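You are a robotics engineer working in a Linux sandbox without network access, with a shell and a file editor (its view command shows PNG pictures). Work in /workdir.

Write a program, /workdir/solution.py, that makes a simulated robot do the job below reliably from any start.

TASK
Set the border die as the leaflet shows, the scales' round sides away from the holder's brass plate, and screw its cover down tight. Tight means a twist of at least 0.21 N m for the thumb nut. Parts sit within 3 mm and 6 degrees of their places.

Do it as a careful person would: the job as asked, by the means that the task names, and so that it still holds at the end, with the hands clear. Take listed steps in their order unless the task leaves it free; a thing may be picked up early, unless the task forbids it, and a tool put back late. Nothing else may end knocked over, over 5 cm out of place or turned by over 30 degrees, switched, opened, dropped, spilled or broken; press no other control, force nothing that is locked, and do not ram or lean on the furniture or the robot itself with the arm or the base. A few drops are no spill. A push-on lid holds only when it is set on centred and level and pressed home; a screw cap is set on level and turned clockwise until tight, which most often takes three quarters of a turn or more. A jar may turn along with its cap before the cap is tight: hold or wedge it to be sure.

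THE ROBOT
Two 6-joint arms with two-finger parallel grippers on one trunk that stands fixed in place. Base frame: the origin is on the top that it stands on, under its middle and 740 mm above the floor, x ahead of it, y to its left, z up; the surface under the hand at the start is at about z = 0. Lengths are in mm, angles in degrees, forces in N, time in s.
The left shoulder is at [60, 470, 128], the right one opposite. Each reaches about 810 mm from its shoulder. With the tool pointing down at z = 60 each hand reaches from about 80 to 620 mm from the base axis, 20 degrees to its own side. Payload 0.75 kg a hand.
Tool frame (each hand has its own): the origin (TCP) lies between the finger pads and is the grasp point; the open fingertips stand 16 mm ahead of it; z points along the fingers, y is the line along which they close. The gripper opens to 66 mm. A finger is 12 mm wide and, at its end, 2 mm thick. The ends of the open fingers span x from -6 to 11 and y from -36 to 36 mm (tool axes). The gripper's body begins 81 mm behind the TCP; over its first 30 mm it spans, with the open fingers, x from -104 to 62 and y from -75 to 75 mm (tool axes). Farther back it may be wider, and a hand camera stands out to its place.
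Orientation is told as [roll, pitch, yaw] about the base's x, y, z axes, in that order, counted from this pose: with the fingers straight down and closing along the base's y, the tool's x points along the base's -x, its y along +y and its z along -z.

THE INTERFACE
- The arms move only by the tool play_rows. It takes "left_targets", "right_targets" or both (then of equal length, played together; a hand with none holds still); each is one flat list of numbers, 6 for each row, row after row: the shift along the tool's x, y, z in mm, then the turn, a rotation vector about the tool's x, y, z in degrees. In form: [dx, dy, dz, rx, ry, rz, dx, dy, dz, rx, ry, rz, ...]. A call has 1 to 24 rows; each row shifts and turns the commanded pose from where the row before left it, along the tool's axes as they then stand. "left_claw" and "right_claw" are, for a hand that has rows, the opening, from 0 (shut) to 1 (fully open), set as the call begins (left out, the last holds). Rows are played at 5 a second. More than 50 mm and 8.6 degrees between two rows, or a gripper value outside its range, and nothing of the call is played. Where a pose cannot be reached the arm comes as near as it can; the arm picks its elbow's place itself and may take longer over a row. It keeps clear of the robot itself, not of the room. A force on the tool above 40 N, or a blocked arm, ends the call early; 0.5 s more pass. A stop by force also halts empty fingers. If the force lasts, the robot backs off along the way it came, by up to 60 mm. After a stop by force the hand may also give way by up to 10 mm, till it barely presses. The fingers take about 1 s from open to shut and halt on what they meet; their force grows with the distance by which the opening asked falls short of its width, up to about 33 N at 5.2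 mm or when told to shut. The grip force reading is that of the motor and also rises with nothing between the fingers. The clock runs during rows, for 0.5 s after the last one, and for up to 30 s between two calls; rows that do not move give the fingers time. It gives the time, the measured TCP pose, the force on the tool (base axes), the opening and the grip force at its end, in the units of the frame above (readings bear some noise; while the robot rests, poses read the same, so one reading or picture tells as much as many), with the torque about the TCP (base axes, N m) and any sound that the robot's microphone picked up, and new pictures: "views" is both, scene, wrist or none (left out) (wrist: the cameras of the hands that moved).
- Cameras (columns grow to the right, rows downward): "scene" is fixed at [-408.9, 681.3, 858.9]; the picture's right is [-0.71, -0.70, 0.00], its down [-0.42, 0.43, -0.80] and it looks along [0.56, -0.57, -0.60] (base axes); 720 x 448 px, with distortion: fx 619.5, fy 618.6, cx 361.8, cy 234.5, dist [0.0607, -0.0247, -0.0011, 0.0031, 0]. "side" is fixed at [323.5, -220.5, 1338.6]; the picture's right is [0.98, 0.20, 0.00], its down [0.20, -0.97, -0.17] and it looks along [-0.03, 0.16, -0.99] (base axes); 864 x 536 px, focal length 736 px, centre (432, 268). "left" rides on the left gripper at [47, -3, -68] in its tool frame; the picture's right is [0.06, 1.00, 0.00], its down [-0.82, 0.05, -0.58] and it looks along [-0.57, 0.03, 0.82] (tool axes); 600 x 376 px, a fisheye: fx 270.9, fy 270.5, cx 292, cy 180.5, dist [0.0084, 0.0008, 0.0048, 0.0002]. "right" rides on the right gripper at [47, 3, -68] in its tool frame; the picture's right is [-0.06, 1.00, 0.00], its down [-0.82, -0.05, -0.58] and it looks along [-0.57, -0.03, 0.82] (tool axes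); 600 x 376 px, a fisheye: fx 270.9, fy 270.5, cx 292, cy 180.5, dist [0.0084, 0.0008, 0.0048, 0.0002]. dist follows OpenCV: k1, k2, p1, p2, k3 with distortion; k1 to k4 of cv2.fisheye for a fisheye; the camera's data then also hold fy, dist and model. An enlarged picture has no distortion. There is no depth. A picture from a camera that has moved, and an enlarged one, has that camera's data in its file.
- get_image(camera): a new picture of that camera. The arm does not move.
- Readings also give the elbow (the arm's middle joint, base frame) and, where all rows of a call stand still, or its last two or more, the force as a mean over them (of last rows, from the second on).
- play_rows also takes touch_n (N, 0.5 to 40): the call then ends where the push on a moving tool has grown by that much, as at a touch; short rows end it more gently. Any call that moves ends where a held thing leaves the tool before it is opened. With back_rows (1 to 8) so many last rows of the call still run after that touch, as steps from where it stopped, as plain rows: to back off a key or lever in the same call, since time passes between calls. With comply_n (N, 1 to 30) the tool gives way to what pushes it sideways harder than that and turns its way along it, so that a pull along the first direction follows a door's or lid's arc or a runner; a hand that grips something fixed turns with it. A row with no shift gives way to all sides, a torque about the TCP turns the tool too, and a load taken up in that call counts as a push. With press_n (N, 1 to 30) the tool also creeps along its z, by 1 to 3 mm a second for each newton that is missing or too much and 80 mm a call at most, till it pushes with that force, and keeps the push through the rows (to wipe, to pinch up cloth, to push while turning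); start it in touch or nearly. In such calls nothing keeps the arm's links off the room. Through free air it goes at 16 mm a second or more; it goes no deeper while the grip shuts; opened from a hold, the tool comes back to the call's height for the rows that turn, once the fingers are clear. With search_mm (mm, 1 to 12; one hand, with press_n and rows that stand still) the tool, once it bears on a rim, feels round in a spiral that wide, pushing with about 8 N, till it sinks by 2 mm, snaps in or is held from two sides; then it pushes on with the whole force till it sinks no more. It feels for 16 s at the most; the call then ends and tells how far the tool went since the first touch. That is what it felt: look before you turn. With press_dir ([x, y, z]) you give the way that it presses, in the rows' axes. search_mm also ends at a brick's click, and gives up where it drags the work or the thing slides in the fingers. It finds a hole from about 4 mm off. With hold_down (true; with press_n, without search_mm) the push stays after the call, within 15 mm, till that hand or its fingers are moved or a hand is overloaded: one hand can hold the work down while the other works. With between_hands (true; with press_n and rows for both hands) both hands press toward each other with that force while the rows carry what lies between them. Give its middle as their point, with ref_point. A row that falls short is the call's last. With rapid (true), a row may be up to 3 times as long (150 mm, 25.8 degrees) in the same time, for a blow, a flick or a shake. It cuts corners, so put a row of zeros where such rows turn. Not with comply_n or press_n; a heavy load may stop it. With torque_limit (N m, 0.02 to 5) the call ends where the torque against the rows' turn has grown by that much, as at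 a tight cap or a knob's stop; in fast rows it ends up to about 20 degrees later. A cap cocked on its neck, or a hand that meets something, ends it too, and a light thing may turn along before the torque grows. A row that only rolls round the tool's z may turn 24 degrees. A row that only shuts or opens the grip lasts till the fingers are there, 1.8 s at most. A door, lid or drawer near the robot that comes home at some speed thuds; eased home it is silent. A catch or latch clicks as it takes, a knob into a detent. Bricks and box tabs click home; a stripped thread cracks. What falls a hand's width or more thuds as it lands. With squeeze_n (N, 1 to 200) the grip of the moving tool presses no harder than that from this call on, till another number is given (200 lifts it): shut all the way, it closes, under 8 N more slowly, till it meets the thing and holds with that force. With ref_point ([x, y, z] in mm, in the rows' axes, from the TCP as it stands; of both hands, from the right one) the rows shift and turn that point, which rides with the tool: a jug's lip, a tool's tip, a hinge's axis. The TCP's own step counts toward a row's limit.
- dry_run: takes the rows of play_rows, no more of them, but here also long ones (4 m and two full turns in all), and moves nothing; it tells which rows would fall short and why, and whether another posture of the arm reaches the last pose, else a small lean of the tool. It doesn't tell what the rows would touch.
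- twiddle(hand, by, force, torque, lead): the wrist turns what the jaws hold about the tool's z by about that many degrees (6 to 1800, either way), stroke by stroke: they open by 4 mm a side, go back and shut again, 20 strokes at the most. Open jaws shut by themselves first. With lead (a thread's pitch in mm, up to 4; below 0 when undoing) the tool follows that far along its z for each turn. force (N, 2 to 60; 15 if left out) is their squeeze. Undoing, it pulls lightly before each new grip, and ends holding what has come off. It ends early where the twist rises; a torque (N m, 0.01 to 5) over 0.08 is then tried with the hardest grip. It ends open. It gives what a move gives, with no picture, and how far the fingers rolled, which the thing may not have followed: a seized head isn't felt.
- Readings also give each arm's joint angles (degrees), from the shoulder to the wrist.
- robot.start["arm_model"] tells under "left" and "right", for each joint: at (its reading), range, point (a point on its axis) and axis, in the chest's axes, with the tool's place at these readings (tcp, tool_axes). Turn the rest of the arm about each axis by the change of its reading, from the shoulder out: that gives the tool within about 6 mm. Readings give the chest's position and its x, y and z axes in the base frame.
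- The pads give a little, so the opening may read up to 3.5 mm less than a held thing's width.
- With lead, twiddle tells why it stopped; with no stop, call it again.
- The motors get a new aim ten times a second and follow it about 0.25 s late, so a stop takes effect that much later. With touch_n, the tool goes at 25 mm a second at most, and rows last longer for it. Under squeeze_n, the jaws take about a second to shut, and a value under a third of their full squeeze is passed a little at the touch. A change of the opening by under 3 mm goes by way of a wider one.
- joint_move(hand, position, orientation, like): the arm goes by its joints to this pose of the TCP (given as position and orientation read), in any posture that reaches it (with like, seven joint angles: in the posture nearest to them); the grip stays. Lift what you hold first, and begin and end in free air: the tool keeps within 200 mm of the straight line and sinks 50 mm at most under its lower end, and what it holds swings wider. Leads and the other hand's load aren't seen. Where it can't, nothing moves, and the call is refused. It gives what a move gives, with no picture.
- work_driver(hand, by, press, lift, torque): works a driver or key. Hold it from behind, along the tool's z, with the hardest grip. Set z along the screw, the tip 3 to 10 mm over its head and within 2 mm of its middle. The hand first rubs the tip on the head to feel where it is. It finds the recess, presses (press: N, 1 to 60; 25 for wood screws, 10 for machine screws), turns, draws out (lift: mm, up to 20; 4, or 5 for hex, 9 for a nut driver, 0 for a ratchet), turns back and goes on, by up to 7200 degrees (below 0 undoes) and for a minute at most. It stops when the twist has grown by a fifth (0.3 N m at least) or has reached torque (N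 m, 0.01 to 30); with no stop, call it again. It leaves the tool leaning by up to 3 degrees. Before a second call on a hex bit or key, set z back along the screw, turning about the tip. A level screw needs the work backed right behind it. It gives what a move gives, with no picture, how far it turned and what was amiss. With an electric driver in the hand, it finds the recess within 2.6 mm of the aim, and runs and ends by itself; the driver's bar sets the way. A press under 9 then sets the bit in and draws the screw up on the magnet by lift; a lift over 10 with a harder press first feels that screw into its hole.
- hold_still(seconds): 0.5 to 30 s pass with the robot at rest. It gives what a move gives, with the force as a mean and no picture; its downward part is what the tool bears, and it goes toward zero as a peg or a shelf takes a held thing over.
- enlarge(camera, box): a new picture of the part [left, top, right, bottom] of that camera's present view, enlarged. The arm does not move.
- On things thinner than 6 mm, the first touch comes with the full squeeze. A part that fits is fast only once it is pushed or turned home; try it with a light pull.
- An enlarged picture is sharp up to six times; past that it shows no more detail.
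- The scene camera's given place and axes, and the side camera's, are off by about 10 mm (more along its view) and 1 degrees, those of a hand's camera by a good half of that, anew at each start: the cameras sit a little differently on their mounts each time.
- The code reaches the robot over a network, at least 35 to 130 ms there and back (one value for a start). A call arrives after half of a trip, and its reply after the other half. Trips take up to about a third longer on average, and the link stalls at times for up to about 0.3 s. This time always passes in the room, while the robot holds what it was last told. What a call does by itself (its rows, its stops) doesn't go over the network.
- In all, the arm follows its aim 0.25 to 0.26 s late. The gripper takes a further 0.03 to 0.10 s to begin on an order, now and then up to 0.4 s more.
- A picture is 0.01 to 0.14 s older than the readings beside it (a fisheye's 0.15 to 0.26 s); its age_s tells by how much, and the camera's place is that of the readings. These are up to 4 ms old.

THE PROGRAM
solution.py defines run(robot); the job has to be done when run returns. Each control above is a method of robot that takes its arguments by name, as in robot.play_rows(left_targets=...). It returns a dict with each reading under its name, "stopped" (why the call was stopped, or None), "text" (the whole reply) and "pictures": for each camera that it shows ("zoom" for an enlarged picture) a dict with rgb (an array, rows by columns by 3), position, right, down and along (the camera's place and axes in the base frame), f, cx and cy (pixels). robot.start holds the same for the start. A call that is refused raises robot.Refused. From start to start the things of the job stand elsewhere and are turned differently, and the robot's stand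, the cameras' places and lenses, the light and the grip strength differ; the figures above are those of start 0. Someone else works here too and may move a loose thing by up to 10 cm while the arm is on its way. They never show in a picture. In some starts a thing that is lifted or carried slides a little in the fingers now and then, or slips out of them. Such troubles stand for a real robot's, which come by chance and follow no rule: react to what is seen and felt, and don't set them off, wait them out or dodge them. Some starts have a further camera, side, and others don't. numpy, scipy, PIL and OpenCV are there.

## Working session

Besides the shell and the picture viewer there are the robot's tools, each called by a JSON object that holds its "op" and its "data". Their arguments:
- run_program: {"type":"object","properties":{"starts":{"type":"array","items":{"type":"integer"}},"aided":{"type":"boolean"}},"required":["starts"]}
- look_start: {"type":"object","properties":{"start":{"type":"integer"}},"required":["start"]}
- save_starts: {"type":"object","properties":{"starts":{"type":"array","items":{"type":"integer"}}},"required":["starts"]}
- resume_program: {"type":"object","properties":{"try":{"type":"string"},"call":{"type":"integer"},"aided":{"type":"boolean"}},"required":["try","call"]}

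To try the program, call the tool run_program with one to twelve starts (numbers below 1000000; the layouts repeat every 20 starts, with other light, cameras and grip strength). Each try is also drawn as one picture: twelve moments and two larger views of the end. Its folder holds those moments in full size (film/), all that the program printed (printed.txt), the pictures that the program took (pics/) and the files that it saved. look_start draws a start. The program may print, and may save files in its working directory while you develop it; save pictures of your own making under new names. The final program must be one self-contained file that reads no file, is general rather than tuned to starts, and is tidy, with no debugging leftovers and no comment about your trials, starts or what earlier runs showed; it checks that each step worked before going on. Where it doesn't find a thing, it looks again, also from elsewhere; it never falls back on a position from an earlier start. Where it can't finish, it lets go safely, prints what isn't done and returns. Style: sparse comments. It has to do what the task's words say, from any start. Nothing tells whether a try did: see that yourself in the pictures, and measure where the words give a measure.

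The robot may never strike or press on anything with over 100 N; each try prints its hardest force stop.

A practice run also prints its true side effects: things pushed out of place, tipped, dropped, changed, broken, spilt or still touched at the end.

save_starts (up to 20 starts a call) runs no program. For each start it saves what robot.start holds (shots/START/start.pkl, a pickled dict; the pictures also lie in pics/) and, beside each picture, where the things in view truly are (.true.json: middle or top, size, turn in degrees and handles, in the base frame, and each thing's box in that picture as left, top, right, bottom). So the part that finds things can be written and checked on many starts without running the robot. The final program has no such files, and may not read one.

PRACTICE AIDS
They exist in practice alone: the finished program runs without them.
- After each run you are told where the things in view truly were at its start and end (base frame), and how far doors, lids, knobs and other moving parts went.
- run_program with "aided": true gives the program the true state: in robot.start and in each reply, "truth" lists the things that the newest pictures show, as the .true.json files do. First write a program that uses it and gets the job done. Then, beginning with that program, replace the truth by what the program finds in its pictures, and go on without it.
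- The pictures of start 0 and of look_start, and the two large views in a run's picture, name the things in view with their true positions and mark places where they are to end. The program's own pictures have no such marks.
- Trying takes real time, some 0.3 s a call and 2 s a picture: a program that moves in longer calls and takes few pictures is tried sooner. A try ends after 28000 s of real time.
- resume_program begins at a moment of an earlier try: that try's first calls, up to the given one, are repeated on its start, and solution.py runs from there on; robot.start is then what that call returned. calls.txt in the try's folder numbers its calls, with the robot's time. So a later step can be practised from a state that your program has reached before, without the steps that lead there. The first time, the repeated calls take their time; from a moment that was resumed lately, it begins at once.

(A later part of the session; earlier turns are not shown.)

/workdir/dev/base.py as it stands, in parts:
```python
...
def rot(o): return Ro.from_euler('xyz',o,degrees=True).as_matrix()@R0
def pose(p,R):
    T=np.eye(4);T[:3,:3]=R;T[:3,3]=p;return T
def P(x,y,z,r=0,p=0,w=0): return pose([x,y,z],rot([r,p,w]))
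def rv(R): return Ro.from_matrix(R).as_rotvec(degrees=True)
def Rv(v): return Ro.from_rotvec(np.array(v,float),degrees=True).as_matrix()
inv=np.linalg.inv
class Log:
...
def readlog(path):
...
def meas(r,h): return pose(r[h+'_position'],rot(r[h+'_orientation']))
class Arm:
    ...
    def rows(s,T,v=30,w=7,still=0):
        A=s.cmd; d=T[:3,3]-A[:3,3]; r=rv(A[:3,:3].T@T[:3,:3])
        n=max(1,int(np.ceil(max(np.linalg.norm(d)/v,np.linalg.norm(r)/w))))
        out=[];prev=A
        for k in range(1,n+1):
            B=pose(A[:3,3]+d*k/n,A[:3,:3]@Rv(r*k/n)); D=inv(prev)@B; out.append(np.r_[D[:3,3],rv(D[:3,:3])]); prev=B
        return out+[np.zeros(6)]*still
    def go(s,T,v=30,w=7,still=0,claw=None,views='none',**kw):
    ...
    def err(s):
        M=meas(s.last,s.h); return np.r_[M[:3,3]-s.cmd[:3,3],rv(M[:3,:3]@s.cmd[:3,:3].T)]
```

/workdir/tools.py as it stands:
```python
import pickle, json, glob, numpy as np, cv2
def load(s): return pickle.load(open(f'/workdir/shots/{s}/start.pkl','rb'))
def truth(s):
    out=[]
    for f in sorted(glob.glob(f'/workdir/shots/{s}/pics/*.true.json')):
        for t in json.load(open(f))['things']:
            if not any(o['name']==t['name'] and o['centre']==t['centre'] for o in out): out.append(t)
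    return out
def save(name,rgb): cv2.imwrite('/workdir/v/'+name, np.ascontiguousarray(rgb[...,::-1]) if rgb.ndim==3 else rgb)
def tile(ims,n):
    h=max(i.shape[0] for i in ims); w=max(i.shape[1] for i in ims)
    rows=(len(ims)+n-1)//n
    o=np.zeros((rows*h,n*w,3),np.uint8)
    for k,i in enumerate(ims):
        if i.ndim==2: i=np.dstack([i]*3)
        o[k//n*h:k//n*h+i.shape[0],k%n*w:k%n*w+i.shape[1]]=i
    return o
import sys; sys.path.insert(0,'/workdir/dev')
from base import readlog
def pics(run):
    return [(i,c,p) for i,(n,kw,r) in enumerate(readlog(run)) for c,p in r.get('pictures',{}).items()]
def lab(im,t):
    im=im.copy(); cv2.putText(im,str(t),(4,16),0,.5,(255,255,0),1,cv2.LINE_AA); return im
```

View /workdir/v/a.png

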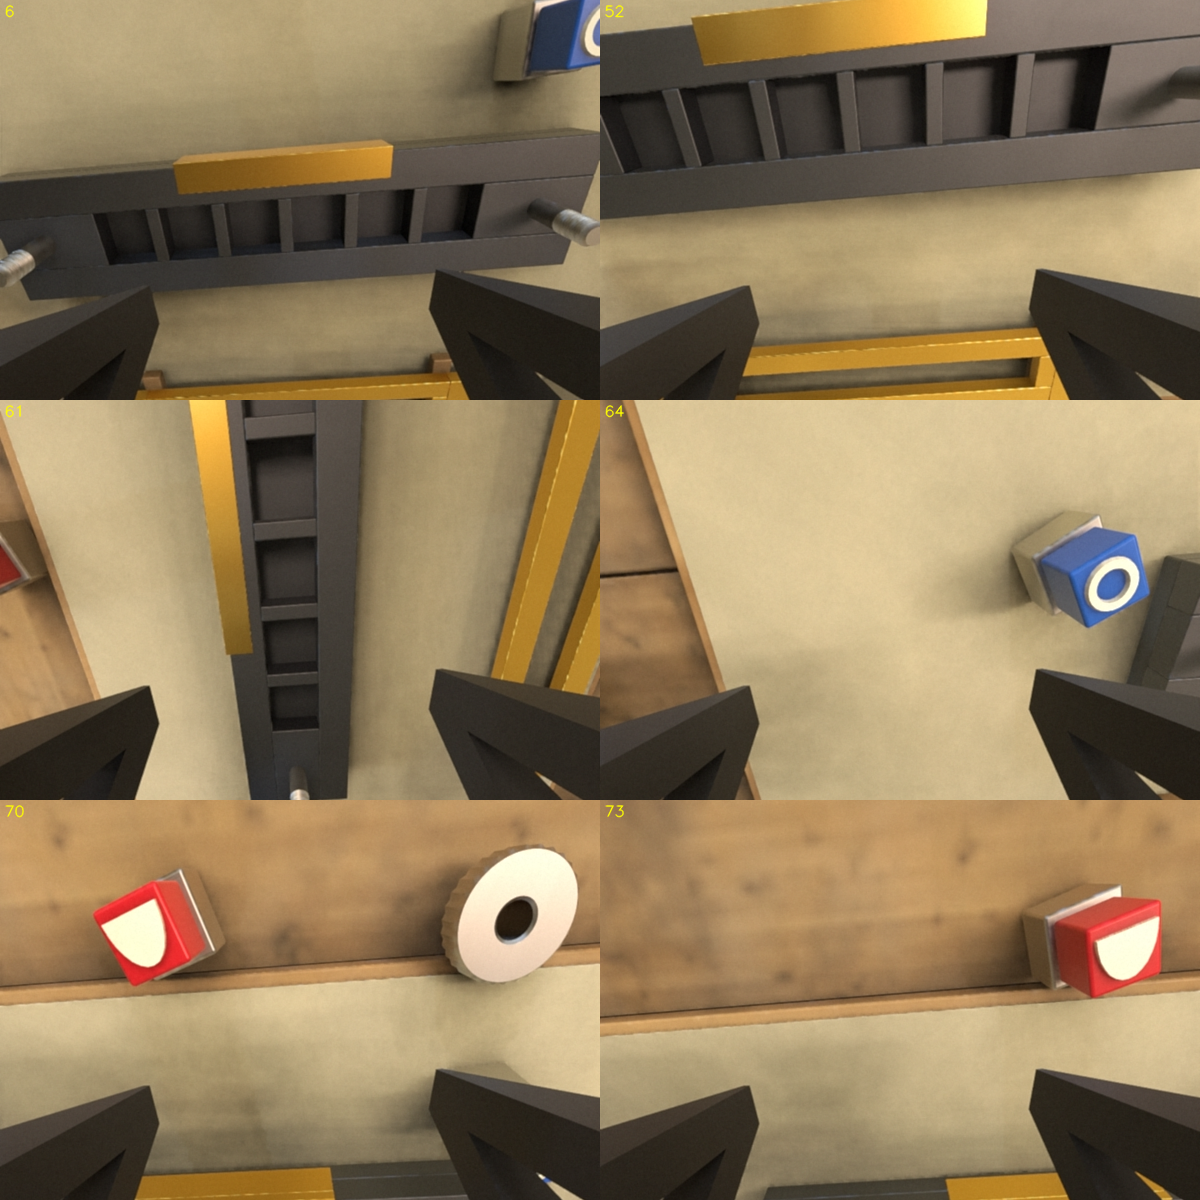

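```bash
cd /workdir; cat > dev/kin.py <<'E'
from base import *
def skew(v): return np.array([[0,-v[2],v[1]],[v[2],0,-v[0]],[-v[1],v[0],0.]])
def rod(v): return cv2.Rodrigues(np.asarray(v,float))[0]
def lg(R): return cv2.Rodrigues(np.ascontiguousarray(R))[0].ravel()
class Kin:
    def __init__(s,st,h):
        m=st['arm_model'][h]; k=[0,1,3,4,5,6]; s.k=k
        c=np.array(st['chest position'],float)
        s.q0=np.array(m['at'])[k]; s.pt=np.array(m['point'])[k]+c; s.ax=np.array(m['axis'])[k]; s.ax/=np.linalg.norm(s.ax,axis=1)[:,None]
        s.rng=np.array(m['range'])[k]
        U,_,V=np.linalg.svd(np.array(m['tool_axes']).T)
        s.T0=pose(np.array(m['tcp'])+c,U@V)
    def fk(s,q,jac=False):
        R=np.eye(3);t=np.zeros(3);A=[];Pn=[]
        for a,p,d in zip(s.ax,s.pt,np.radians(q-s.q0)):
            A.append(R@a);Pn.append(R@p+t)
            r=rod(a*d); t=t+R@(p-r@p); R=R@r
        T=pose(t,R)@s.T0
        if jac: return T,np.array(A),np.array(Pn)
        return T
    def ik(s,T,q):
        q=q.copy()
        for i in range(30):
            F,A,Pn=s.fk(q,True)
            e=np.r_[T[:3,3]-F[:3,3],200*lg(T[:3,:3]@F[:3,:3].T)]
            if np.abs(e).max()<.05: return q
            J=np.c_[np.cross(A,F[:3,3]-Pn),200*A].T
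            d=np.degrees(np.linalg.solve(J.T@J+25*np.eye(6),J.T@e))
            q=np.clip(q+d/max(1,np.abs(d).max()/25),s.rng[:,0],s.rng[:,1])
        return None
def qof(r,h): return np.array(r[h+'_joint angles'])[[0,1,3,4,5,6]]
E
python3 -c "
import sys; sys.path.insert(0,'dev')
from kin import *
L=readlog('runs/003_start0')
K=Kin(L[0][2],'right')
print(K.T0,meas(L[0][2],'right'))
for n,kw,r in L[44:]:
    if n=='play_rows':
        q=qof(r,'right');F=K.fk(q);M=meas(r,'right'); print(q,F[:3,3]-M[:3,3],rv(F[:3,:3]@M[:3,:3].T))
for i in (5,48,57,66):
    p=L[i][2]['pictures']['right']; C=pose(p['position'],np.array([p['right'],p['down'],p['along']]).T); print((inv(meas(L[i-1][2],'right'))@C)[:3].ravel())
"
cat > solution.py <<'E'
import sys; sys.path.insert(0,'/workdir/dev')
from kin import *
def run(robot):
    robot=Log(robot)
    A={h:Arm(robot,h) for h in('left','right')}
    rng=np.random.default_rng(int(abs(robot.start['left_position'][1])*10))
    hy=[t for t in robot.start['truth'] if t['name']=='slotted cover'][0]['centre'][1]
    for h,o,sg in (('right','left',-1),('left','right',1)):
        a=A[h];K=Kin(robot.start,h)
        A[o].go(P(300,-sg*400,280))
        a.go(P(310,hy+sg*60,120))
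        for c in (1,.66,.33,0.1,1):
            a.go(a.cmd,claw=c,still=4); robot.enlarge(camera=h,box=[170,20,430,200])
        if h=='right':
            for b in ([0,0,600,376],[60,0,540,188],[100,0,500,150],[200,0,400,60],[250,0,350,100],[250,0,300,30],[100,0,500,376]):
                try:
                    z=robot.enlarge(camera=h,box=b)['pictures']['zoom']; print(b,z['f'],z['cx'],z['cy'],z['rgb'].shape)
                except robot.Refused as e: print(b,e)
        n=0
        while n<22:
            w=rng.uniform(-100,100); d=rng.uniform(90,230)
            R=rot([rng.uniform(-25,25),rng.uniform(-25,25),0])@Rv([0,0,w])
            tg=np.array([294,hy,34])+rng.uniform(-1,1,3)*[15,50,0]
            T=pose(tg-R@np.array([20,0,d]),R)
            q=K.ik(T,qof(a.last,h))
            if q is None or q[2]<24 or T[0,3]>370 or T[0,3]<190 or q[4]>120 or abs(q[5])>160: continue
            a.go(T,still=2); n+=1
            if np.abs(a.err()[:3]).max()>16: print('off',a.err())
            robot.enlarge(camera=h,box=[150,0,450,188])
E
```

```text
[[  -1.     -0.01   -0.01  310.3 ]
 [  -0.01    1.     -0.02 -167.4 ]
 [   0.02   -0.02   -1.    226.5 ]
 [   0.      0.      0.      1.  ]] [[  -1.     -0.01   -0.02  310.1 ]
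 [  -0.01    1.     -0.02 -167.5 ]
 [   0.02   -0.02   -1.    226.7 ]
 [   0.      0.      0.      1.  ]]
[64.9 46.1 38.4 -0.4 96.6 65. ] [ 0.19 -0.17  0.4 ] [ 0.03 -0.04 -0.09]
[64.9 46.2 37.8 -0.2 97.  65. ] [-0.08  0.06 -0.45] [ 0.   -0.   -0.07]
[64.9 46.1 38.  -0.2 96.4 65. ] [0.16 0.33 0.05] [ 0.06 -0.01 -0.07]
[61.6 52.  29.6 -0.1 98.8 62. ] [-0.25  0.4  -0.21] [-0.01  0.06 -0.06]
[ 61.6  59.1  15.8  -0.1 105.4  61.9] [0.22 0.08 0.21] [-0.02  0.01  0.03]
[53.9 22.9 82.3  0.  75.4 54. ] [-0.1  -0.03 -0.36] [-0.09  0.01  0.06]
[ 57.9  19.9  84.9   0.   75.7 147.8] [ 0.13 -0.08 -0.  ] [ 0.02 -0.03 -0.04]
[ 63.4  35.4  58.4  -0.3  86.5 153.1] [-0.23 -0.08  0.36] [0.04 0.07 0.07]
[ 51.4   7.1 108.   -0.1  65.   51.6] [ 0.06 -0.02 -0.41] [-0.04 -0.05 -0.  ]
[67.4 52.  32.8 -0.4 95.6 67.4] [ 0.37  0.02 -0.34] [-0.03  0.04 -0.08]
[72.7 45.  49.7 -0.5 86.3 72.5] [ 0.42  0.47 -0.43] [-0.01 -0.02 -0.01]
[70.7 25.2 83.7 -0.5 71.8 71.1] [-0.14 -0.18 -0.56] [-0.12  0.04  0.02]
[ -0.06  -0.82  -0.57  45.9    1.    -0.05  -0.04   4.06   0.    -0.58   0.82 -68.31]
[ -0.06  -0.82  -0.57  46.23   1.    -0.05  -0.04   3.5   -0.    -0.57   0.82 -68.33]
[ -0.07  -0.82  -0.57  47.8    1.    -0.06  -0.03   3.13  -0.    -0.58   0.82 -68.34]
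[ -0.06  -0.82  -0.57  45.94   1.    -0.05  -0.04   4.01  -0.    -0.57   0.82 -68.18]
```

{"op": "run_program", "data": {"starts": [0,4,5], "aided": true}}

```text
start 0: the program ran to its end; ended at 180 s after 120 calls; force stops 0; side effects: none; picture: runs/004_start0/film.png
truly, at the start (base frame, mm): red scale die middle [186.0, 26.0, 23.0], turned -72.0 degrees; blue ring die middle [269.0, -124.0, 35.0], turned 119.0 degrees; green star die middle [462.0, -205.0, 20.0], turned -91.0 degrees; yellow diamond die middle [296.0, 211.0, 35.0], turned 150.0 degrees; blue ring die middle [243.0, 120.0, 35.0], turned 4.0 degrees; red scale die middle [407.0, 181.0, 35.0], turned 7.0 degrees; slotted cover middle [402.0, 30.0, 25.0], turned -90.0 degrees; thumb nut middle [190.0, 115.0, 13.0], turned 112.0 degrees; thumb nut middle [398.0, -293.0, 13.0], turned -54.0 degrees; die holder middle [294.0, 30.0, 42.0], turned -90.0 degrees; cream work board middle [320.0, 30.0, 10.0], turned -90.0 degrees; tumbler middle [306.0, -332.0, 29.0], turned -90.0 degrees; tumbler middle [225.0, -332.0, 29.0], turned -90.0 degrees; border die leaflet middle [576.0, 2.0, 133.0], turned -92.0 degrees; tumbler middle [306.0, -413.0, 29.0], turned -90.0 degrees; tumbler middle [225.0, -413.0, 29.0], turned -90.0 degrees
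truly, at the end (base frame, mm): red scale die middle [186.0, 26.0, 23.0], turned -72.0 degrees; blue ring die middle [269.0, -124.0, 35.0], turned 119.0 degrees; green star die middle [462.0, -205.0, 20.0], turned -91.0 degrees; yellow diamond die middle [296.0, 211.0, 35.0], turned 150.0 degrees; blue ring die middle [243.0, 120.0, 35.0], turned 4.0 degrees; red scale die middle [407.0, 181.0, 35.0], turned 7.0 degrees; slotted cover middle [402.0, 30.0, 25.0], turned -90.0 degrees; thumb nut middle [190.0, 115.0, 13.0], turned 112.0 degrees; thumb nut middle [398.0, -293.0, 13.0], turned -54.0 degrees; die holder middle [294.0, 30.0, 42.0], turned -90.0 degrees; cream work board middle [320.0, 30.0, 10.0], turned -90.0 degrees; tumbler middle [306.0, -413.0, 29.0], turned -90.0 degrees; tumbler middle [306.0, -332.0, 29.0], turned -90.0 degrees; tumbler middle [225.0, -413.0, 29.0], turned -90.0 degrees; tumbler middle [306.0, -494.0, 29.0], turned -90.0 degrees; tumbler middle [225.0, -332.0, 29.0], turned -90.0 degrees
[0, 0, 600, 376] 139.9 299.8 299.8 (600, 600, 3)
[60, 0, 540, 188] 196.4 280.6 412.4 (600, 600, 3)
[100, 0, 500, 150] 269.5 281.0 453.6 (600, 600, 3)
[200, 0, 400, 60] 654.3 273.1 729.2 (600, 600, 3)
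[250, 0, 350, 100] 1222.0 255.9 974.6 (600, 600, 3)
[250, 0, 300, 30] 2238.3 466.7 1878.2 (600, 600, 3)
[100, 0, 500, 376] 258.7 280.8 282.6 (600, 600, 3)

start 4: the program ran to its end; ended at 177 s after 120 calls; force stops 0; side effects: none; picture: runs/004_start4/film.png
truly, at the start (base frame, mm): red scale die middle [211.0, -77.0, 35.0], turned 126.0 degrees; blue ring die middle [351.0, 136.0, 35.0], turned -7.0 degrees; green star die middle [436.0, -185.0, 35.0], turned 121.0 degrees; yellow diamond die middle [214.0, 217.0, 35.0], turned 103.0 degrees; blue ring die middle [328.0, -188.0, 35.0], turned 164.0 degrees; red scale die middle [241.0, 171.0, 35.0], turned 68.0 degrees; slotted cover middle [402.0, 30.0, 25.0], turned -90.0 degrees; thumb nut middle [355.0, 210.0, 25.0], turned -145.0 degrees; thumb nut middle [454.0, -258.0, 13.0], turned 102.0 degrees; die holder middle [294.0, 30.0, 42.0], turned -90.0 degrees; cream work board middle [320.0, 30.0, 10.0], turned -90.0 degrees; tumbler middle [306.0, -413.0, 29.0], turned -90.0 degrees; tumbler middle [306.0, -332.0, 29.0], turned -90.0 degrees; border die leaflet middle [575.0, 73.0, 133.0], turned -93.0 degrees; tumbler middle [306.0, -494.0, 29.0], turned -90.0 degrees; tumbler middle [225.0, -413.0, 29.0], turned -90.0 degrees
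truly, at the end (base frame, mm): red scale die middle [211.0, -77.0, 35.0], turned 126.0 degrees; blue ring die middle [351.0, 136.0, 35.0], turned -7.0 degrees; green star die middle [436.0, -185.0, 35.0], turned 121.0 degrees; yellow diamond die middle [214.0, 217.0, 35.0], turned 103.0 degrees; blue ring die middle [328.0, -188.0, 35.0], turned 164.0 degrees; red scale die middle [241.0, 171.0, 35.0], turned 68.0 degrees; slotted cover middle [402.0, 30.0, 25.0], turned -90.0 degrees; thumb nut middle [355.0, 210.0, 25.0], turned -145.0 degrees; thumb nut middle [454.0, -258.0, 13.0], turned 102.0 degrees; die holder middle [294.0, 30.0, 42.0], turned -90.0 degrees; cream work board middle [320.0, 30.0, 10.0], turned -90.0 degrees; tumbler middle [306.0, -413.0, 29.0], turned -90.0 degrees; tumbler middle [306.0, -332.0, 29.0], turned -90.0 degrees; tumbler middle [225.0, -413.0, 29.0], turned -90.0 degrees; tumbler middle [306.0, -494.0, 29.0], turned -90.0 degrees; tumbler middle [225.0, -332.0, 29.0], turned -90.0 degrees
[0, 0, 600, 376] 139.9 299.8 299.8 (600, 600, 3)
[60, 0, 540, 188] 196.4 280.6 412.4 (600, 600, 3)
[100, 0, 500, 150] 269.5 281.0 453.6 (600, 600, 3)
[200, 0, 400, 60] 654.3 273.1 729.2 (600, 600, 3)
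[250, 0, 350, 100] 1222.0 255.9 974.6 (600, 600, 3)
[250, 0, 300, 30] 2238.3 466.7 1878.2 (600, 600, 3)
[100, 0, 500, 376] 258.7 280.8 282.6 (600, 600, 3)

start 5: the program ran to its end; ended at 182 s after 122 calls; force stops 0; side effects: none; picture: runs/004_start5/film.png
truly, at the start (base frame, mm): red scale die middle [376.0, -266.0, 23.0], turned 64.0 degrees; blue ring die middle [156.0, -103.0, 10.0], turned 0.0 degrees; green star die middle [162.0, 11.0, 23.0], turned 97.0 degrees; yellow diamond die middle [180.0, 166.0, 23.0], turned -50.0 degrees; blue ring die middle [283.0, -280.0, 23.0], turned -134.0 degrees; red scale die middle [222.0, 110.0, 35.0], turned -132.0 degrees; slotted cover middle [402.0, 30.0, 25.0], turned -90.0 degrees; thumb nut middle [416.0, 252.0, 25.0], turned 178.0 degrees; thumb nut middle [263.0, -147.0, 25.0], turned 30.0 degrees; die holder middle [294.0, 30.0, 42.0], turned -90.0 degrees; cream work board middle [320.0, 30.0, 10.0], turned -90.0 degrees; border die leaflet middle [572.0, 32.0, 133.0], turned -95.0 degrees; tumbler middle [306.0, -332.0, 29.0], turned -90.0 degrees; tumbler middle [225.0, -332.0, 29.0], turned -90.0 degrees; tumbler middle [306.0, -413.0, 29.0], turned -90.0 degrees; tumbler middle [225.0, -413.0, 29.0], turned -90.0 degrees
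truly, at the end (base frame, mm): red scale die middle [376.0, -266.0, 23.0], turned 64.0 degrees; blue ring die middle [156.0, -103.0, 10.0], turned 0.0 degrees; green star die middle [162.0, 11.0, 23.0], turned 97.0 degrees; yellow diamond die middle [180.0, 166.0, 23.0], turned -50.0 degrees; blue ring die middle [283.0, -280.0, 23.0], turned -134.0 degrees; red scale die middle [222.0, 110.0, 35.0], turned -132.0 degrees; slotted cover middle [402.0, 30.0, 25.0], turned -90.0 degrees; thumb nut middle [416.0, 252.0, 25.0], turned 178.0 degrees; thumb nut middle [263.0, -147.0, 25.0], turned 30.0 degrees; die holder middle [294.0, 30.0, 42.0], turned -90.0 degrees; cream work board middle [320.0, 30.0, 10.0], turned -90.0 degrees; tumbler middle [306.0, -413.0, 29.0], turned -90.0 degrees; tumbler middle [306.0, -332.0, 29.0], turned -90.0 degrees; tumbler middle [225.0, -413.0, 29.0], turned -90.0 degrees; tumbler middle [306.0, -494.0, 29.0], turned -90.0 degrees; tumbler middle [225.0, -332.0, 29.0], turned -90.0 degrees
[0, 0, 600, 376] 139.9 299.8 299.8 (600, 600, 3)
[60, 0, 540, 188] 196.4 280.6 412.4 (600, 600, 3)
[100, 0, 500, 150] 269.5 281.0 453.6 (600, 600, 3)
[200, 0, 400, 60] 654.3 273.1 729.2 (600, 600, 3)
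[250, 0, 350, 100] 1222.0 255.9 974.6 (600, 600, 3)
[250, 0, 300, 30] 2238.3 466.7 1878.2 (600, 600, 3)
[100, 0, 500, 376] 258.7 280.8 282.6 (600, 600, 3)
```

```bash
cd /workdir; cat > dev/vis.py <<'E'
from kin import *
from functools import cached_property
def apply(T,X): return X@T[:3,:3].T+T[:3,3]
def shift(x=0,y=0,z=0): return pose([x,y,z],np.eye(3))
def twist(d): return pose(d[:3],rod(d[3:]))
def rect(x0,x1,y0,y1): return np.array([[x0,y0],[x1,y0],[x1,y1],[x0,y1]],float)
def square(w,y=0): return rect(-w/2,w/2,y-w/2,y+w/2)
def circle(r,y=0,n=24):
    a=np.arange(n)*2*np.pi/n
    return np.c_[r*np.cos(a),y+r*np.sin(a)]
UP=np.array([0,0,1.])
class Shape:
    def __init__(s,step):
        s.step=step; s.rows=[]; s.solids=[]
    def edge(s,a,b,n1,n2,weight=1.,outline=False):
        a,b=np.asarray(a,float),np.asarray(b,float)
        L=np.linalg.norm(b-a); n=max(1,round(L/s.step)); k=len(s.rows)
        for t in (np.arange(n)+.5)/n: s.rows.append(np.r_[a+t*(b-a),(b-a)/L,n1,n2,weight,outline])
    def rim(s,poly,z,weight=1.):
        for a,b in zip(poly,np.roll(poly,-1,0)): s.edge([*a,z],[*b,z],UP,UP,weight)
    def prism(s,poly,z0,z1,top=1.,side=1.,foot=1.):
        nxt=np.roll(poly,-1,0); d=nxt-poly
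        N=np.c_[d[:,1],-d[:,0],0*d[:,0]]/np.linalg.norm(d,axis=1)[:,None]
        for a,b,n,m in zip(poly,nxt,N,np.roll(N,1,0)):
            if top: s.edge([*a,z1],[*b,z1],n,UP,top)
            if foot: s.edge([*a,z0],[*b,z0],n,-UP,foot)
            if side: s.edge([*a,z0],[*a,z1],n,m,side,len(poly)>8)
        s.solids.append(np.r_[np.c_[N,(N[:,:2]*poly).sum(1)],[[0,0,1,z1],[0,0,-1,-z0]]])
    @cached_property
    def table(s): return np.array(s.rows)
def hidden(solids,eye,X,grow=-.15):
    out=np.zeros(len(X),bool)
    for pl in solids:
        a=pl[:,:3]@eye-pl[:,3]-grow; d=(X-eye)@pl[:,:3].T
        t=-a/np.where(np.abs(d)<1e-9,1e-9,d)
        out|=np.where(d<0,t,0).max(1).clip(0)<np.where(d>=0,t,1).min(1).clip(None,1)
    return out
class View:
    def __init__(s,pic):
        s.rgb=pic['rgb']; s.f=pic['f']; s.c=np.array([pic['cx'],pic['cy']])-.5
        U,_,V=np.linalg.svd(np.array([pic['right'],pic['down'],pic['along']]).T)
        s.read=pose(pic['position'],U@V)
        s.tone=cv2.GaussianBlur(np.log(s.rgb.astype(np.float32)+25),(0,0),.8)
        s.free=np.ones(s.rgb.shape[:2],np.uint8)
    def pixel(s,X): return X[...,:2]/np.maximum(X[...,2:],1)*s.f+s.c
    def samples(s,shape,T,others=()):
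        t=shape.table; eye=inv(T)[:3,3]; to=eye-t[:,:3]
        f1=(t[:,6:9]*to).sum(1)>0; f2=(t[:,9:12]*to).sum(1)>0
        t=t[np.where(t[:,13]>0,f1!=f2,f1|f2)]
        X=apply(T,t[:,:3]); u=s.pixel(X); h,w=s.free.shape
        ok=(X[:,2]>20)&(u>3).all(1)&(u<[w-4,h-4]).all(1)
        t,u=t[ok],u[ok]
        t=t[s.free[u[:,1].astype(int),u[:,0].astype(int)]>0]
        t=t[~hidden(shape.solids,eye,t[:,:3])]
        for o,To in others:
            t=t[~hidden(o.solids,inv(To)[:3,3],apply(inv(To)@T,t[:,:3]),.8)]
        return t
    def lines(s,t,T):
        X=apply(T,t[:,:3]); u=s.pixel(X); d=s.pixel(X+.1*t[:,3:6]@T[:3,:3].T)-u
        d/=np.linalg.norm(d,axis=1)[:,None]+1e-9
        return X,u,d,np.c_[-d[:,1],d[:,0]]
    def match(s,t,T,reach):
        X,u,d,n=s.lines(t,T); R=int(2.5*reach)+3; k=np.arange(-R,R+1.)
        prof=0
        for j in (-2,0,2):
            m=(u[:,None]+j*d[:,None]+k[:,None]*n[:,None]).astype(np.float32)
            prof=prof+cv2.remap(s.tone,m,None,cv2.INTER_LINEAR,borderMode=cv2.BORDER_REPLICATE)/3
        g=np.linalg.norm(prof[:,2:]-prof[:,:-2],axis=2); k=k[2:-2]
        a,b,c=g[:,:-2],g[:,1:-1],g[:,2:]
        good=b**2/(b**2+.08**2)*(1+.25*np.minimum(b,1))
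        i=(good*((b>=a)&(b>=c))*np.exp(-.5*(k/(1.5*reach))**2)).argmax(1); r=np.arange(len(i))
        a,b,c=a[r,i],b[r,i],c[r,i]
        off=k[i]+np.clip(.5*(a-c)/np.minimum(a-2*b+c,-1e-6),-.5,.5)
        return X,u,n,off,b**2/(b**2+.08**2)*((b>=a)&(b>=c))
    def normal(s,shape,T,reach,others=()):
        t=s.samples(shape,T,others)
        if len(t)<6: return np.zeros((6,6)),np.zeros(6),0,0
        X,u,n,off,good=s.match(t,T,reach)
        G=np.c_[n,-(n*X[:,:2]).sum(1)/X[:,2]]*(s.f/X[:,2:])@T[:3,:3]
        J=np.c_[G,np.cross(t[:,:3],G)]
        w=t[:,12]*good/(1+(off/(.7*reach))**2)
        return (J.T*w)@J,J.T@(w*off),(t[:,12]*good*(np.abs(off)<1.5)).sum(),t[:,12].sum()
def fit(view,shape,T,sig,reaches=(8,6,4,3,2,1.5,1,1),others=()):
    W=np.diag(1/np.array(sig)**2);T0=T
    for reach in reaches:
        H,g,hit,n=view.normal(shape,T,reach,others)
        D=inv(T)@T0; e=np.r_[D[:3,3],lg(D[:3,:3])]
        k=1/(4*reach**2)
        T=T@twist(np.linalg.solve(k*H+W,k*g+W@e))
    return T,hit/max(n,1),n,k*H
def coarse(view,shape,T,span,turns=(0,),others=()):
    gx=cv2.Sobel(view.tone,-1,1,0)/4; gy=cv2.Sobel(view.tone,-1,0,1)/4
    maps=[]
    for a in np.arange(8)*np.pi/8:
        g=((gx*np.cos(a)+gy*np.sin(a))**2).sum(2); o=((gy*np.cos(a)-gx*np.sin(a))**2).sum(2)
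        m=cv2.GaussianBlur((g/(g+4*o+.01)).astype(np.float32),(0,0),1.5)*view.free
        maps.append(cv2.copyMakeBorder(m,span,span,span,span,cv2.BORDER_CONSTANT,value=0))
    best=(-1,)
    for a in turns:
        Ta=T@twist([0,0,0,0,0,np.radians(a)]); t=view.samples(shape,Ta,others)
        if not len(t): continue
        X,u,d,n=view.lines(t,Ta); b=np.round(np.arctan2(n[:,1],n[:,0])/np.pi*8).astype(int)%8
        S=sum(w*maps[k][y:y+2*span+1,x:x+2*span+1] for (x,y),k,w in zip(np.round(u).astype(int),b,t[:,12]))/t[:,12].sum()
        y,x=np.unravel_index(S.argmax(),S.shape)
        if S.max()>best[0]: best=(S.max(),shift(*(np.array([x-span,y-span])*X[:,2].mean()/view.f))@Ta)
    return best[::-1]
def draw(view,items,scale=1,im=None):
    if im is None: im=cv2.resize(view.rgb,None,fx=scale,fy=scale,interpolation=cv2.INTER_CUBIC)
    for shape,T in items:
        t=view.samples(shape,T)
        for u in view.pixel(apply(T,t[:,:3])): cv2.circle(im,tuple(int(16*((v+.5)*scale-.5)) for v in u),12,(0,255,0),-1,cv2.LINE_AA,4)
    return im
E
cat > t1.py <<'E'
from tools import *
from vis import *
def holder(p):
    s=Shape(5)
    s.prism(rect(-p['w'],p['w'],-116,116),0,p['h'],foot=.5)
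    s.prism(rect(-p['w']-p['px'],-p['pin'],-p['py'],p['py']),p['pz0'],p['pz'],foot=0)
    for k in range(6):
        y=(k-2.5)*p['pitch']; s.rim(rect(-p['pw'],p['pw'],y-p['pl'],y+p['pl']),p['h'])
    for y in(-p['sy'],p['sy']): s.prism(circle(p['sr'],y,16),p['h'],p['sz'],top=.2,foot=.1)
    return s
p=dict(w=23,h=20,px=3,pin=14,py=40,pz0=1,pz=21,pitch=26,pw=11,pl=11,sy=98,sr=4,sz=59)
if __name__=='__main__':
  H=holder(p); ims=[]
  for i,c,pic in [x for x in pics('runs/004_start0') if x[1]=='zoom'][12:18]:
    v=View(pic); v.free=(cv2.GaussianBlur(v.rgb.max(2),(0,0),3)>-1).astype(np.uint8); v.free[375:]=0
    T=inv(v.read)@shift(296,30,12)
    T,sc=coarse(v,H,T,60,range(-8,9,2))
    T,q,n,_=fit(v,H,T,[20,20,20,.1,.1,.1]); W=v.read@T; print(sc,q,n,W[:3,3],rv(W[:3,:3]))
    ims.append(draw(v,[(H,T)])[:420])
  save('a.png',tile(ims,2))
E
python3 t1.py
```

```text
0.5567691773683036 0.5983974876863932 148.0 [298.29  32.74  11.19] [-0.3  -1.16  0.62]
0.34241684090201285 0.5637074941397878 127.9 [293.86  23.04   7.64] [-1.66 -1.65  0.4 ]
0.482357044023199 0.5218066649238361 199.5 [295.69  33.24   9.59] [ 0.72 -0.21  0.97]
0.4469575734089455 0.6644798080781174 293.5 [293.79  30.06   7.67] [-0.85 -0.66  0.4 ]
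0.4990274752759854 0.5201128337842722 268.8 [290.4   28.88   9.5 ] [-0.89  0.29  0.8 ]
0.43802429210565763 0.6250671229822741 255.90000000000003 [290.03  28.28   8.45] [-0.44 -0.2   0.7 ]
```

View /workdir/v/a.png

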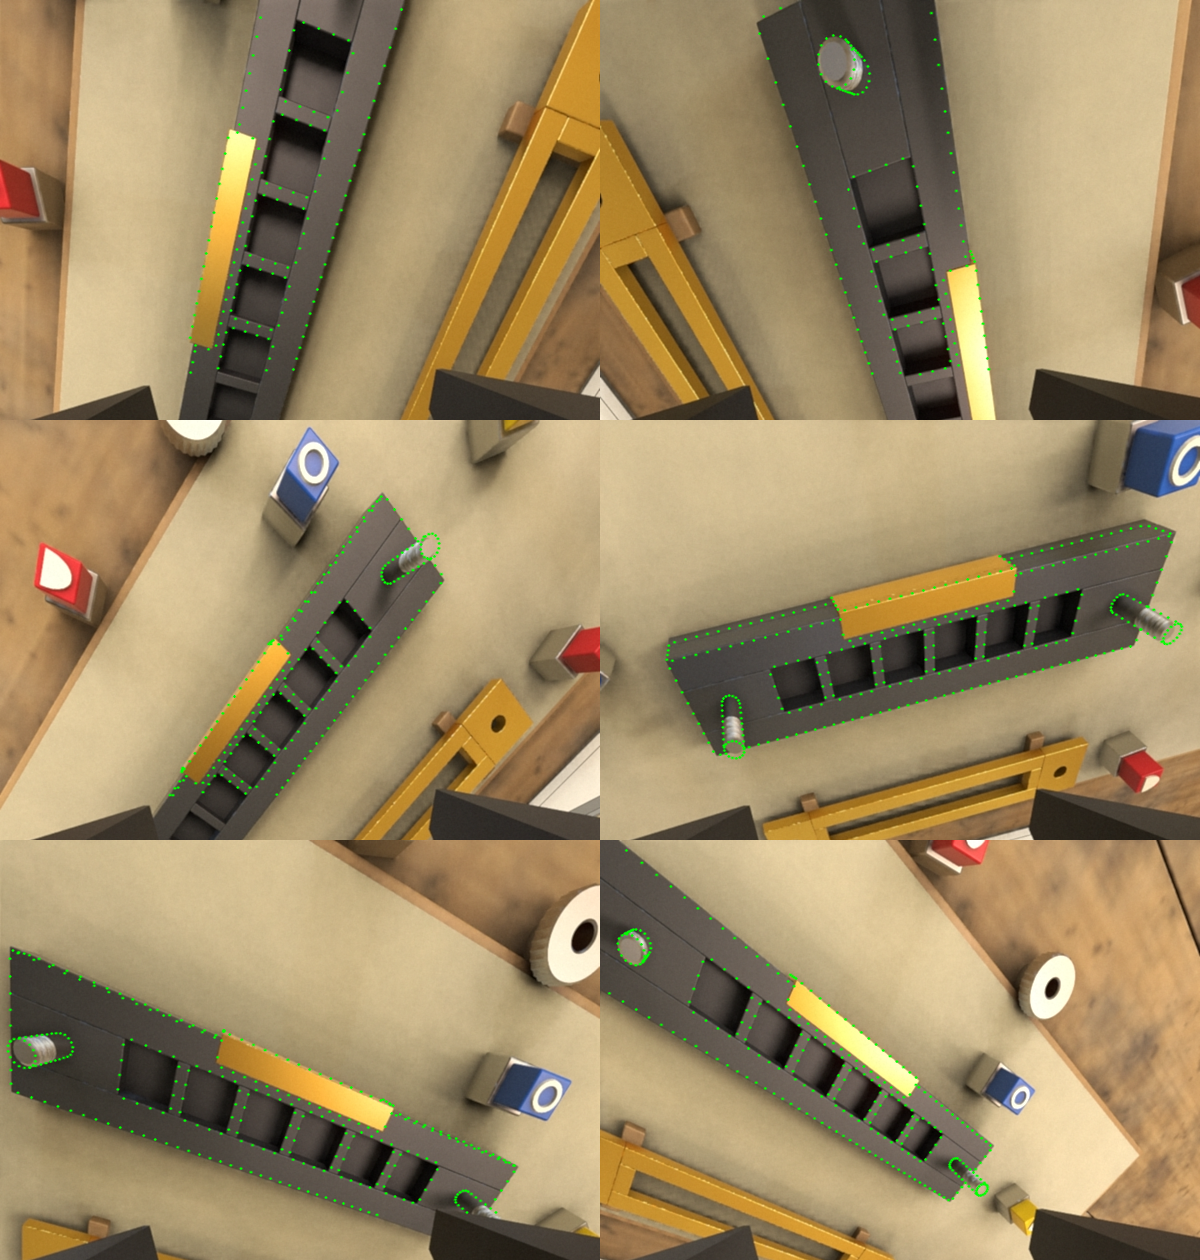

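```bash
cd /workdir; cat > parfit.py <<'E'
from tools import *
from vis import *
def parfit(make,p,views,Ts,sig,reaches=(4,3,2,2,1.5,1.5,1,1,1,1),fixed=()):
    keys=[k for k in p if k not in fixed]
    W=np.diag(1/np.array(sig)**2)
    for reach in reaches:
        S=make(p); tab=S.table.copy(); 
        D=[(make({**p,k:p[k]+1e-4}).table[:,:3]-tab[:,:3])/1e-4 for k in keys]
        S.table=np.c_[tab,np.stack(D,1).reshape(len(tab),-1)]
        HH=np.eye(len(keys))*.5;gg=np.zeros(len(keys));parts=[];qs=[]
        for v,T in zip(views,Ts):
            t=v.samples(S,T); X,u,n,off,good=v.match(t,T,reach)
            G=np.c_[n,-(n*X[:,:2]).sum(1)/X[:,2]]*(v.f/X[:,2:])@T[:3,:3]
            J=np.c_[G,np.cross(t[:,:3],G)]; Jp=np.einsum('nkj,nj->nk',t[:,tab.shape[1]:].reshape(len(t),-1,3),G)
            w=t[:,12]*good/(1+(off/(.7*reach))**2)
            A=inv((J.T*w)@J+W);B=(J.T*w)@Jp;g=J.T@(w*off)
            HH+=(Jp.T*w)@Jp-B.T@A@B;gg+=Jp.T@(w*off)-B.T@A@g;parts.append((A,B,g));qs.append((good*(abs(off)<1)).mean())
        d=np.linalg.solve(HH,gg)
        for k,x in zip(keys,d):p[k]+=x
        Ts=[T@twist(A@(g-B@d)) for T,(A,B,g) in zip(Ts,parts)]
    print({k:round(float(x),2) for k,x in p.items()},np.mean(qs),np.min(qs))
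    return p,Ts
E
cat > t2.py <<'E'
from parfit import *
from t1 import holder,p
H=holder(p);views=[];Ts=[];meta=[]
for s in(0,4,5):
  L=readlog(f'runs/004_start{s}')
  for i,(n,kw,r) in enumerate(L):
    if n=='enlarge' and kw['box']==[150,0,450,188]:
        v=View(r['pictures']['zoom']);v.free[365:]=0
        T=inv(v.read)@shift(296,30,12)
        T,sc=coarse(v,H,T,60,range(-8,9,2))
        T,q,n,_=fit(v,H,T,[20,20,20,.1,.1,.1])
        if q>.4: views.append(v);Ts.append(T);meta.append((s,i,kw['camera']))
print(len(views))
for k in range(2): p,Ts=parfit(holder,p,views,Ts,[20,20,20,.1,.1,.1])
pickle.dump((meta,Ts,[v.read for v in views]),open('hold.pkl','wb'))
E
time python3 t2.py
```

```text
118
{'w': 23.92, 'h': 22.33, 'px': 1.35, 'pin': 14.99, 'py': 40.02, 'pz0': 1.0, 'pz': 23.15, 'pitch': 26.0, 'pw': 10.41, 'pl': 10.45, 'sy': 98.03, 'sr': 3.89, 'sz': 57.81} 0.8078139 0.34325555
{'w': 23.93, 'h': 22.3, 'px': 1.35, 'pin': 15.01, 'py': 40.01, 'pz0': 1.0, 'pz': 23.13, 'pitch': 26.0, 'pw': 10.41, 'pl': 10.45, 'sy': 98.03, 'sr': 3.89, 'sz': 57.3} 0.82318527 0.33252874
real	0m37.853s
user	0m34.465s
sys	0m3.207s
```

```bash
cd /workdir; cat > t3.py <<'E'
from parfit import *
from scipy.optimize import least_squares
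meta,Ts,reads=pickle.load(open('hold.pkl','rb'))
HT=shift(295,30,12)
def grav(K,q):
    F,A,Pn=K.fk(q,True)
    # rough masses at elbow, wrist, tool
    pts=[(1,Pn[2],1.2),(2,Pn[4],.7),(5,F[:3,3]-100*F[:3,2],.8)]
    tau=np.zeros(6)
    for j,p,m in pts:
        for i in range(j+1): tau[i]+=A[i]@np.cross((p-Pn[i])/1000,[0,0,-9.81*m])
    return tau
D={}
for s in (0,4,5):
  L=readlog(f'runs/004_start{s}'); st=L[0][2]
  for h in('right','left'):
    K=Kin(st,h); pc=st['pictures'][h]; M=inv(meas(st,h))@View(pc).read
    d=[]
    for (ss,i,hh),T,C in zip(meta,Ts,reads):
        if ss==s and hh==h:
            q=K.ik(C@inv(M),qof(L[i-1][2],h)); qp=qof(L[i-3][2],h) if 'left_position' in L[i-3][2] else q
            d.append((q,HT@inv(T),C,grav(K,q),np.sign(q-qp),T))
    D[s,h]=(K,M,d)
pickle.dump(D,open('D.pkl','wb'))
def model(x,K,M,q,tau,sg,use):
    dq=x[:6]+use[0]*x[12:18]*tau+use[1]*x[18:24]*sg+use[2]*x[24:30]*(q-K.q0)/100
    return K.fk(q+dq)@M@twist(np.r_[x[6:9],np.radians(x[9:12])])
for use in((0,0,0),(1,0,0),(1,1,0),(1,0,1),(1,1,1)):
  print(use)
  for (s,h),(K,M,d) in D.items():
    def res(x,raw=False):
        o=[]
        for q,C,_,tau,sg,T in d:
            E=model(x,K,M,q,tau,sg,use)@T
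            o.append(np.r_[E[:3,3]-HT[:3,3],rv(E[:3,:3])*3])
        o=np.array(o)
        return o if raw else np.r_[o.ravel(),x*.1]
    x=least_squares(res,np.zeros(30),loss='soft_l1').x; o=res(x,True)/[1,1,1,3,3,3]
    print(s,h,'raw',np.sqrt((res(x*0,True)**2).mean(0))/[1,1,1,3,3,3] if sum(use)==0 else '','fit',1.48*np.median(abs(o),0), x[:12] if use in((0,0,0),(1,1,0)) else '',x[12:24] if use==(1,1,0) else '')
E
time python3 t3.py
```

```text
(0, 0, 0)
0 right raw [2.91 3.36 4.9  0.5  0.77 0.69] fit [0.28 0.25 0.31 0.15 0.31 0.05] [ 0.41  0.23 -0.4  -0.27 -0.12 -0.44 -2.47  4.8  -2.47 -0.6  -0.78  1.27] 
0 left raw [11.36  7.43  4.63  3.08  4.06  1.23] fit [0.39 0.68 1.03 0.43 0.44 0.08] [-1.35 -0.58  0.32  4.28 -0.26 -1.96  4.55  3.84  5.49  0.33  0.95 -1.19] 
4 right raw [3.8  4.25 0.93 0.67 1.04 0.83] fit [0.3  0.26 0.23 0.19 0.36 0.1 ] [ 0.25 -0.11  0.3   0.01 -1.1   0.21 -0.86 -0.99 -2.11 -0.02 -0.99  0.39] 
4 left raw [5.73 7.68 6.37 1.49 2.23 1.95] fit [0.55 0.41 0.89 0.22 0.31 0.07] [ 1.    0.52 -0.77 -2.74 -0.06 -0.57  0.46  1.09 -9.46  0.55 -0.12  0.22] 
5 right raw [11.04 10.49  8.79  2.23  3.26  1.31] fit [1.95 8.13 4.8  1.41 1.84 0.52] [-0.75 -2.95  4.4  -0.62 -2.7  -2.01 -3.07 -2.56 10.51  0.8  -0.59  0.09] 
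5 left raw [13.13  5.11  6.56  1.39  3.41  1.88] fit [0.86 0.84 0.63 0.11 0.34 0.06] [-1.21  0.39 -0.44  2.5   1.76  0.84 -1.2  -3.82 -3.57  0.61 -0.23  0.11] 
(1, 0, 0)
0 right raw  fit [0.21 0.24 0.27 0.13 0.34 0.05]  
0 left raw  fit [0.41 0.44 0.58 0.29 0.43 0.09]  
4 right raw  fit [0.18 0.37 0.33 0.2  0.33 0.11]  
4 left raw  fit [0.49 0.34 0.41 0.25 0.28 0.08]  
5 right raw  fit [1.83 1.49 2.2  1.37 2.08 0.41]  
5 left raw  fit [0.79 0.62 0.52 0.15 0.29 0.09]  
(1, 1, 0)
0 right raw  fit [0.25 0.2  0.34 0.14 0.36 0.08] [ 0.41  0.23 -0.69 -0.26 -0.2  -0.38 -2.31  5.09 -2.83 -0.58 -0.78  1.19] [-0.   -0.01  0.11  0.17 -0.74 -0.02 -0.    0.01 -0.01  0.02 -0.01 -0.03]
0 left raw  fit [0.32 0.44 0.55 0.25 0.36 0.09] [-1.44 -1.61  1.37  4.32 -0.2  -1.86  4.15  2.48  7.25  0.37  0.87 -1.01] [ 0.    0.08 -0.22  0.57  0.44  0.05  0.02 -0.01 -0.02 -0.05  0.01 -0.  ]
4 right raw  fit [0.16 0.32 0.31 0.17 0.33 0.12] [ 0.25 -0.04  1.08 -0.01 -1.03  0.26 -0.74 -1.55 -1.49 -0.02 -0.96  0.34] [ 0.   -0.02 -0.16  0.33 -0.31 -0.06 -0.    0.02  0.   -0.02 -0.    0.01]
4 left raw  fit [0.36 0.29 0.38 0.24 0.32 0.1 ] [ 1.04  1.03 -1.37 -2.81  0.01 -0.59  0.56  1.27 -9.69  0.58 -0.09  0.15] [ 0.   -0.05  0.1  -0.16 -0.07 -0.03 -0.04  0.01  0.04 -0.07  0.02  0.01]
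5 right raw  fit [0.49 3.34 0.95 1.23 1.48 0.4 ] [ -0.81  -7.89 -19.33  -0.43  -1.26  -2.13  -3.2   -2.43   9.2   -0.1   -0.72   0.  ] [ 0.    0.59  5.22  1.31 -6.48  0.08  0.21  0.18  0.1   0.11 -0.17 -0.36]
5 left raw  fit [0.79 0.65 0.52 0.15 0.29 0.07] [-1.21  0.68 -1.31  2.52  1.8   0.83 -1.18 -3.79 -3.43  0.59 -0.24  0.09] [ 0.   -0.03  0.18 -0.26  0.44 -0.07  0.02  0.03 -0.   -0.05  0.01 -0.03]
(1, 0, 1)
0 right raw  fit [0.25 0.27 0.29 0.15 0.35 0.07]  
0 left raw  fit [0.29 0.45 0.33 0.23 0.37 0.11]  
4 right raw  fit [0.17 0.39 0.32 0.18 0.33 0.1 ]  
4 left raw  fit [0.29 0.21 0.45 0.25 0.3  0.06]  
5 right raw  fit [2.17 1.44 1.55 1.53 1.61 0.58]  
5 left raw  fit [0.86 0.68 0.56 0.15 0.26 0.07]  
(1, 1, 1)
0 right raw  fit [0.28 0.22 0.31 0.14 0.37 0.06]  
0 left raw  fit [0.34 0.41 0.2  0.17 0.32 0.08]  
4 right raw  fit [0.19 0.42 0.27 0.16 0.31 0.11]  
4 left raw  fit [0.35 0.25 0.44 0.24 0.3  0.08]  
5 right raw  fit [0.51 0.75 0.51 1.17 0.52 0.71]  
5 left raw  fit [0.79 0.78 0.63 0.17 0.26 0.09]  
real	0m44.322s
user	0m43.946s
sys	0m0.151s
```

```bash
cd /workdir; python3 -c "
from tools import *
P=[x for x in pics('runs/004_start0') if x[1]=='zoom']
print(P[0][2]['f'],P[0][2]['cx'],P[0][2]['cy'])
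g=lambda im:(255*(im/255.)**.5).astype(np.uint8)
save('a.png',tile([g(P[k][2]['rgb']) for k in (0,2,3,11)],2))
"
```

```text
502.9 277.7 467.5
```

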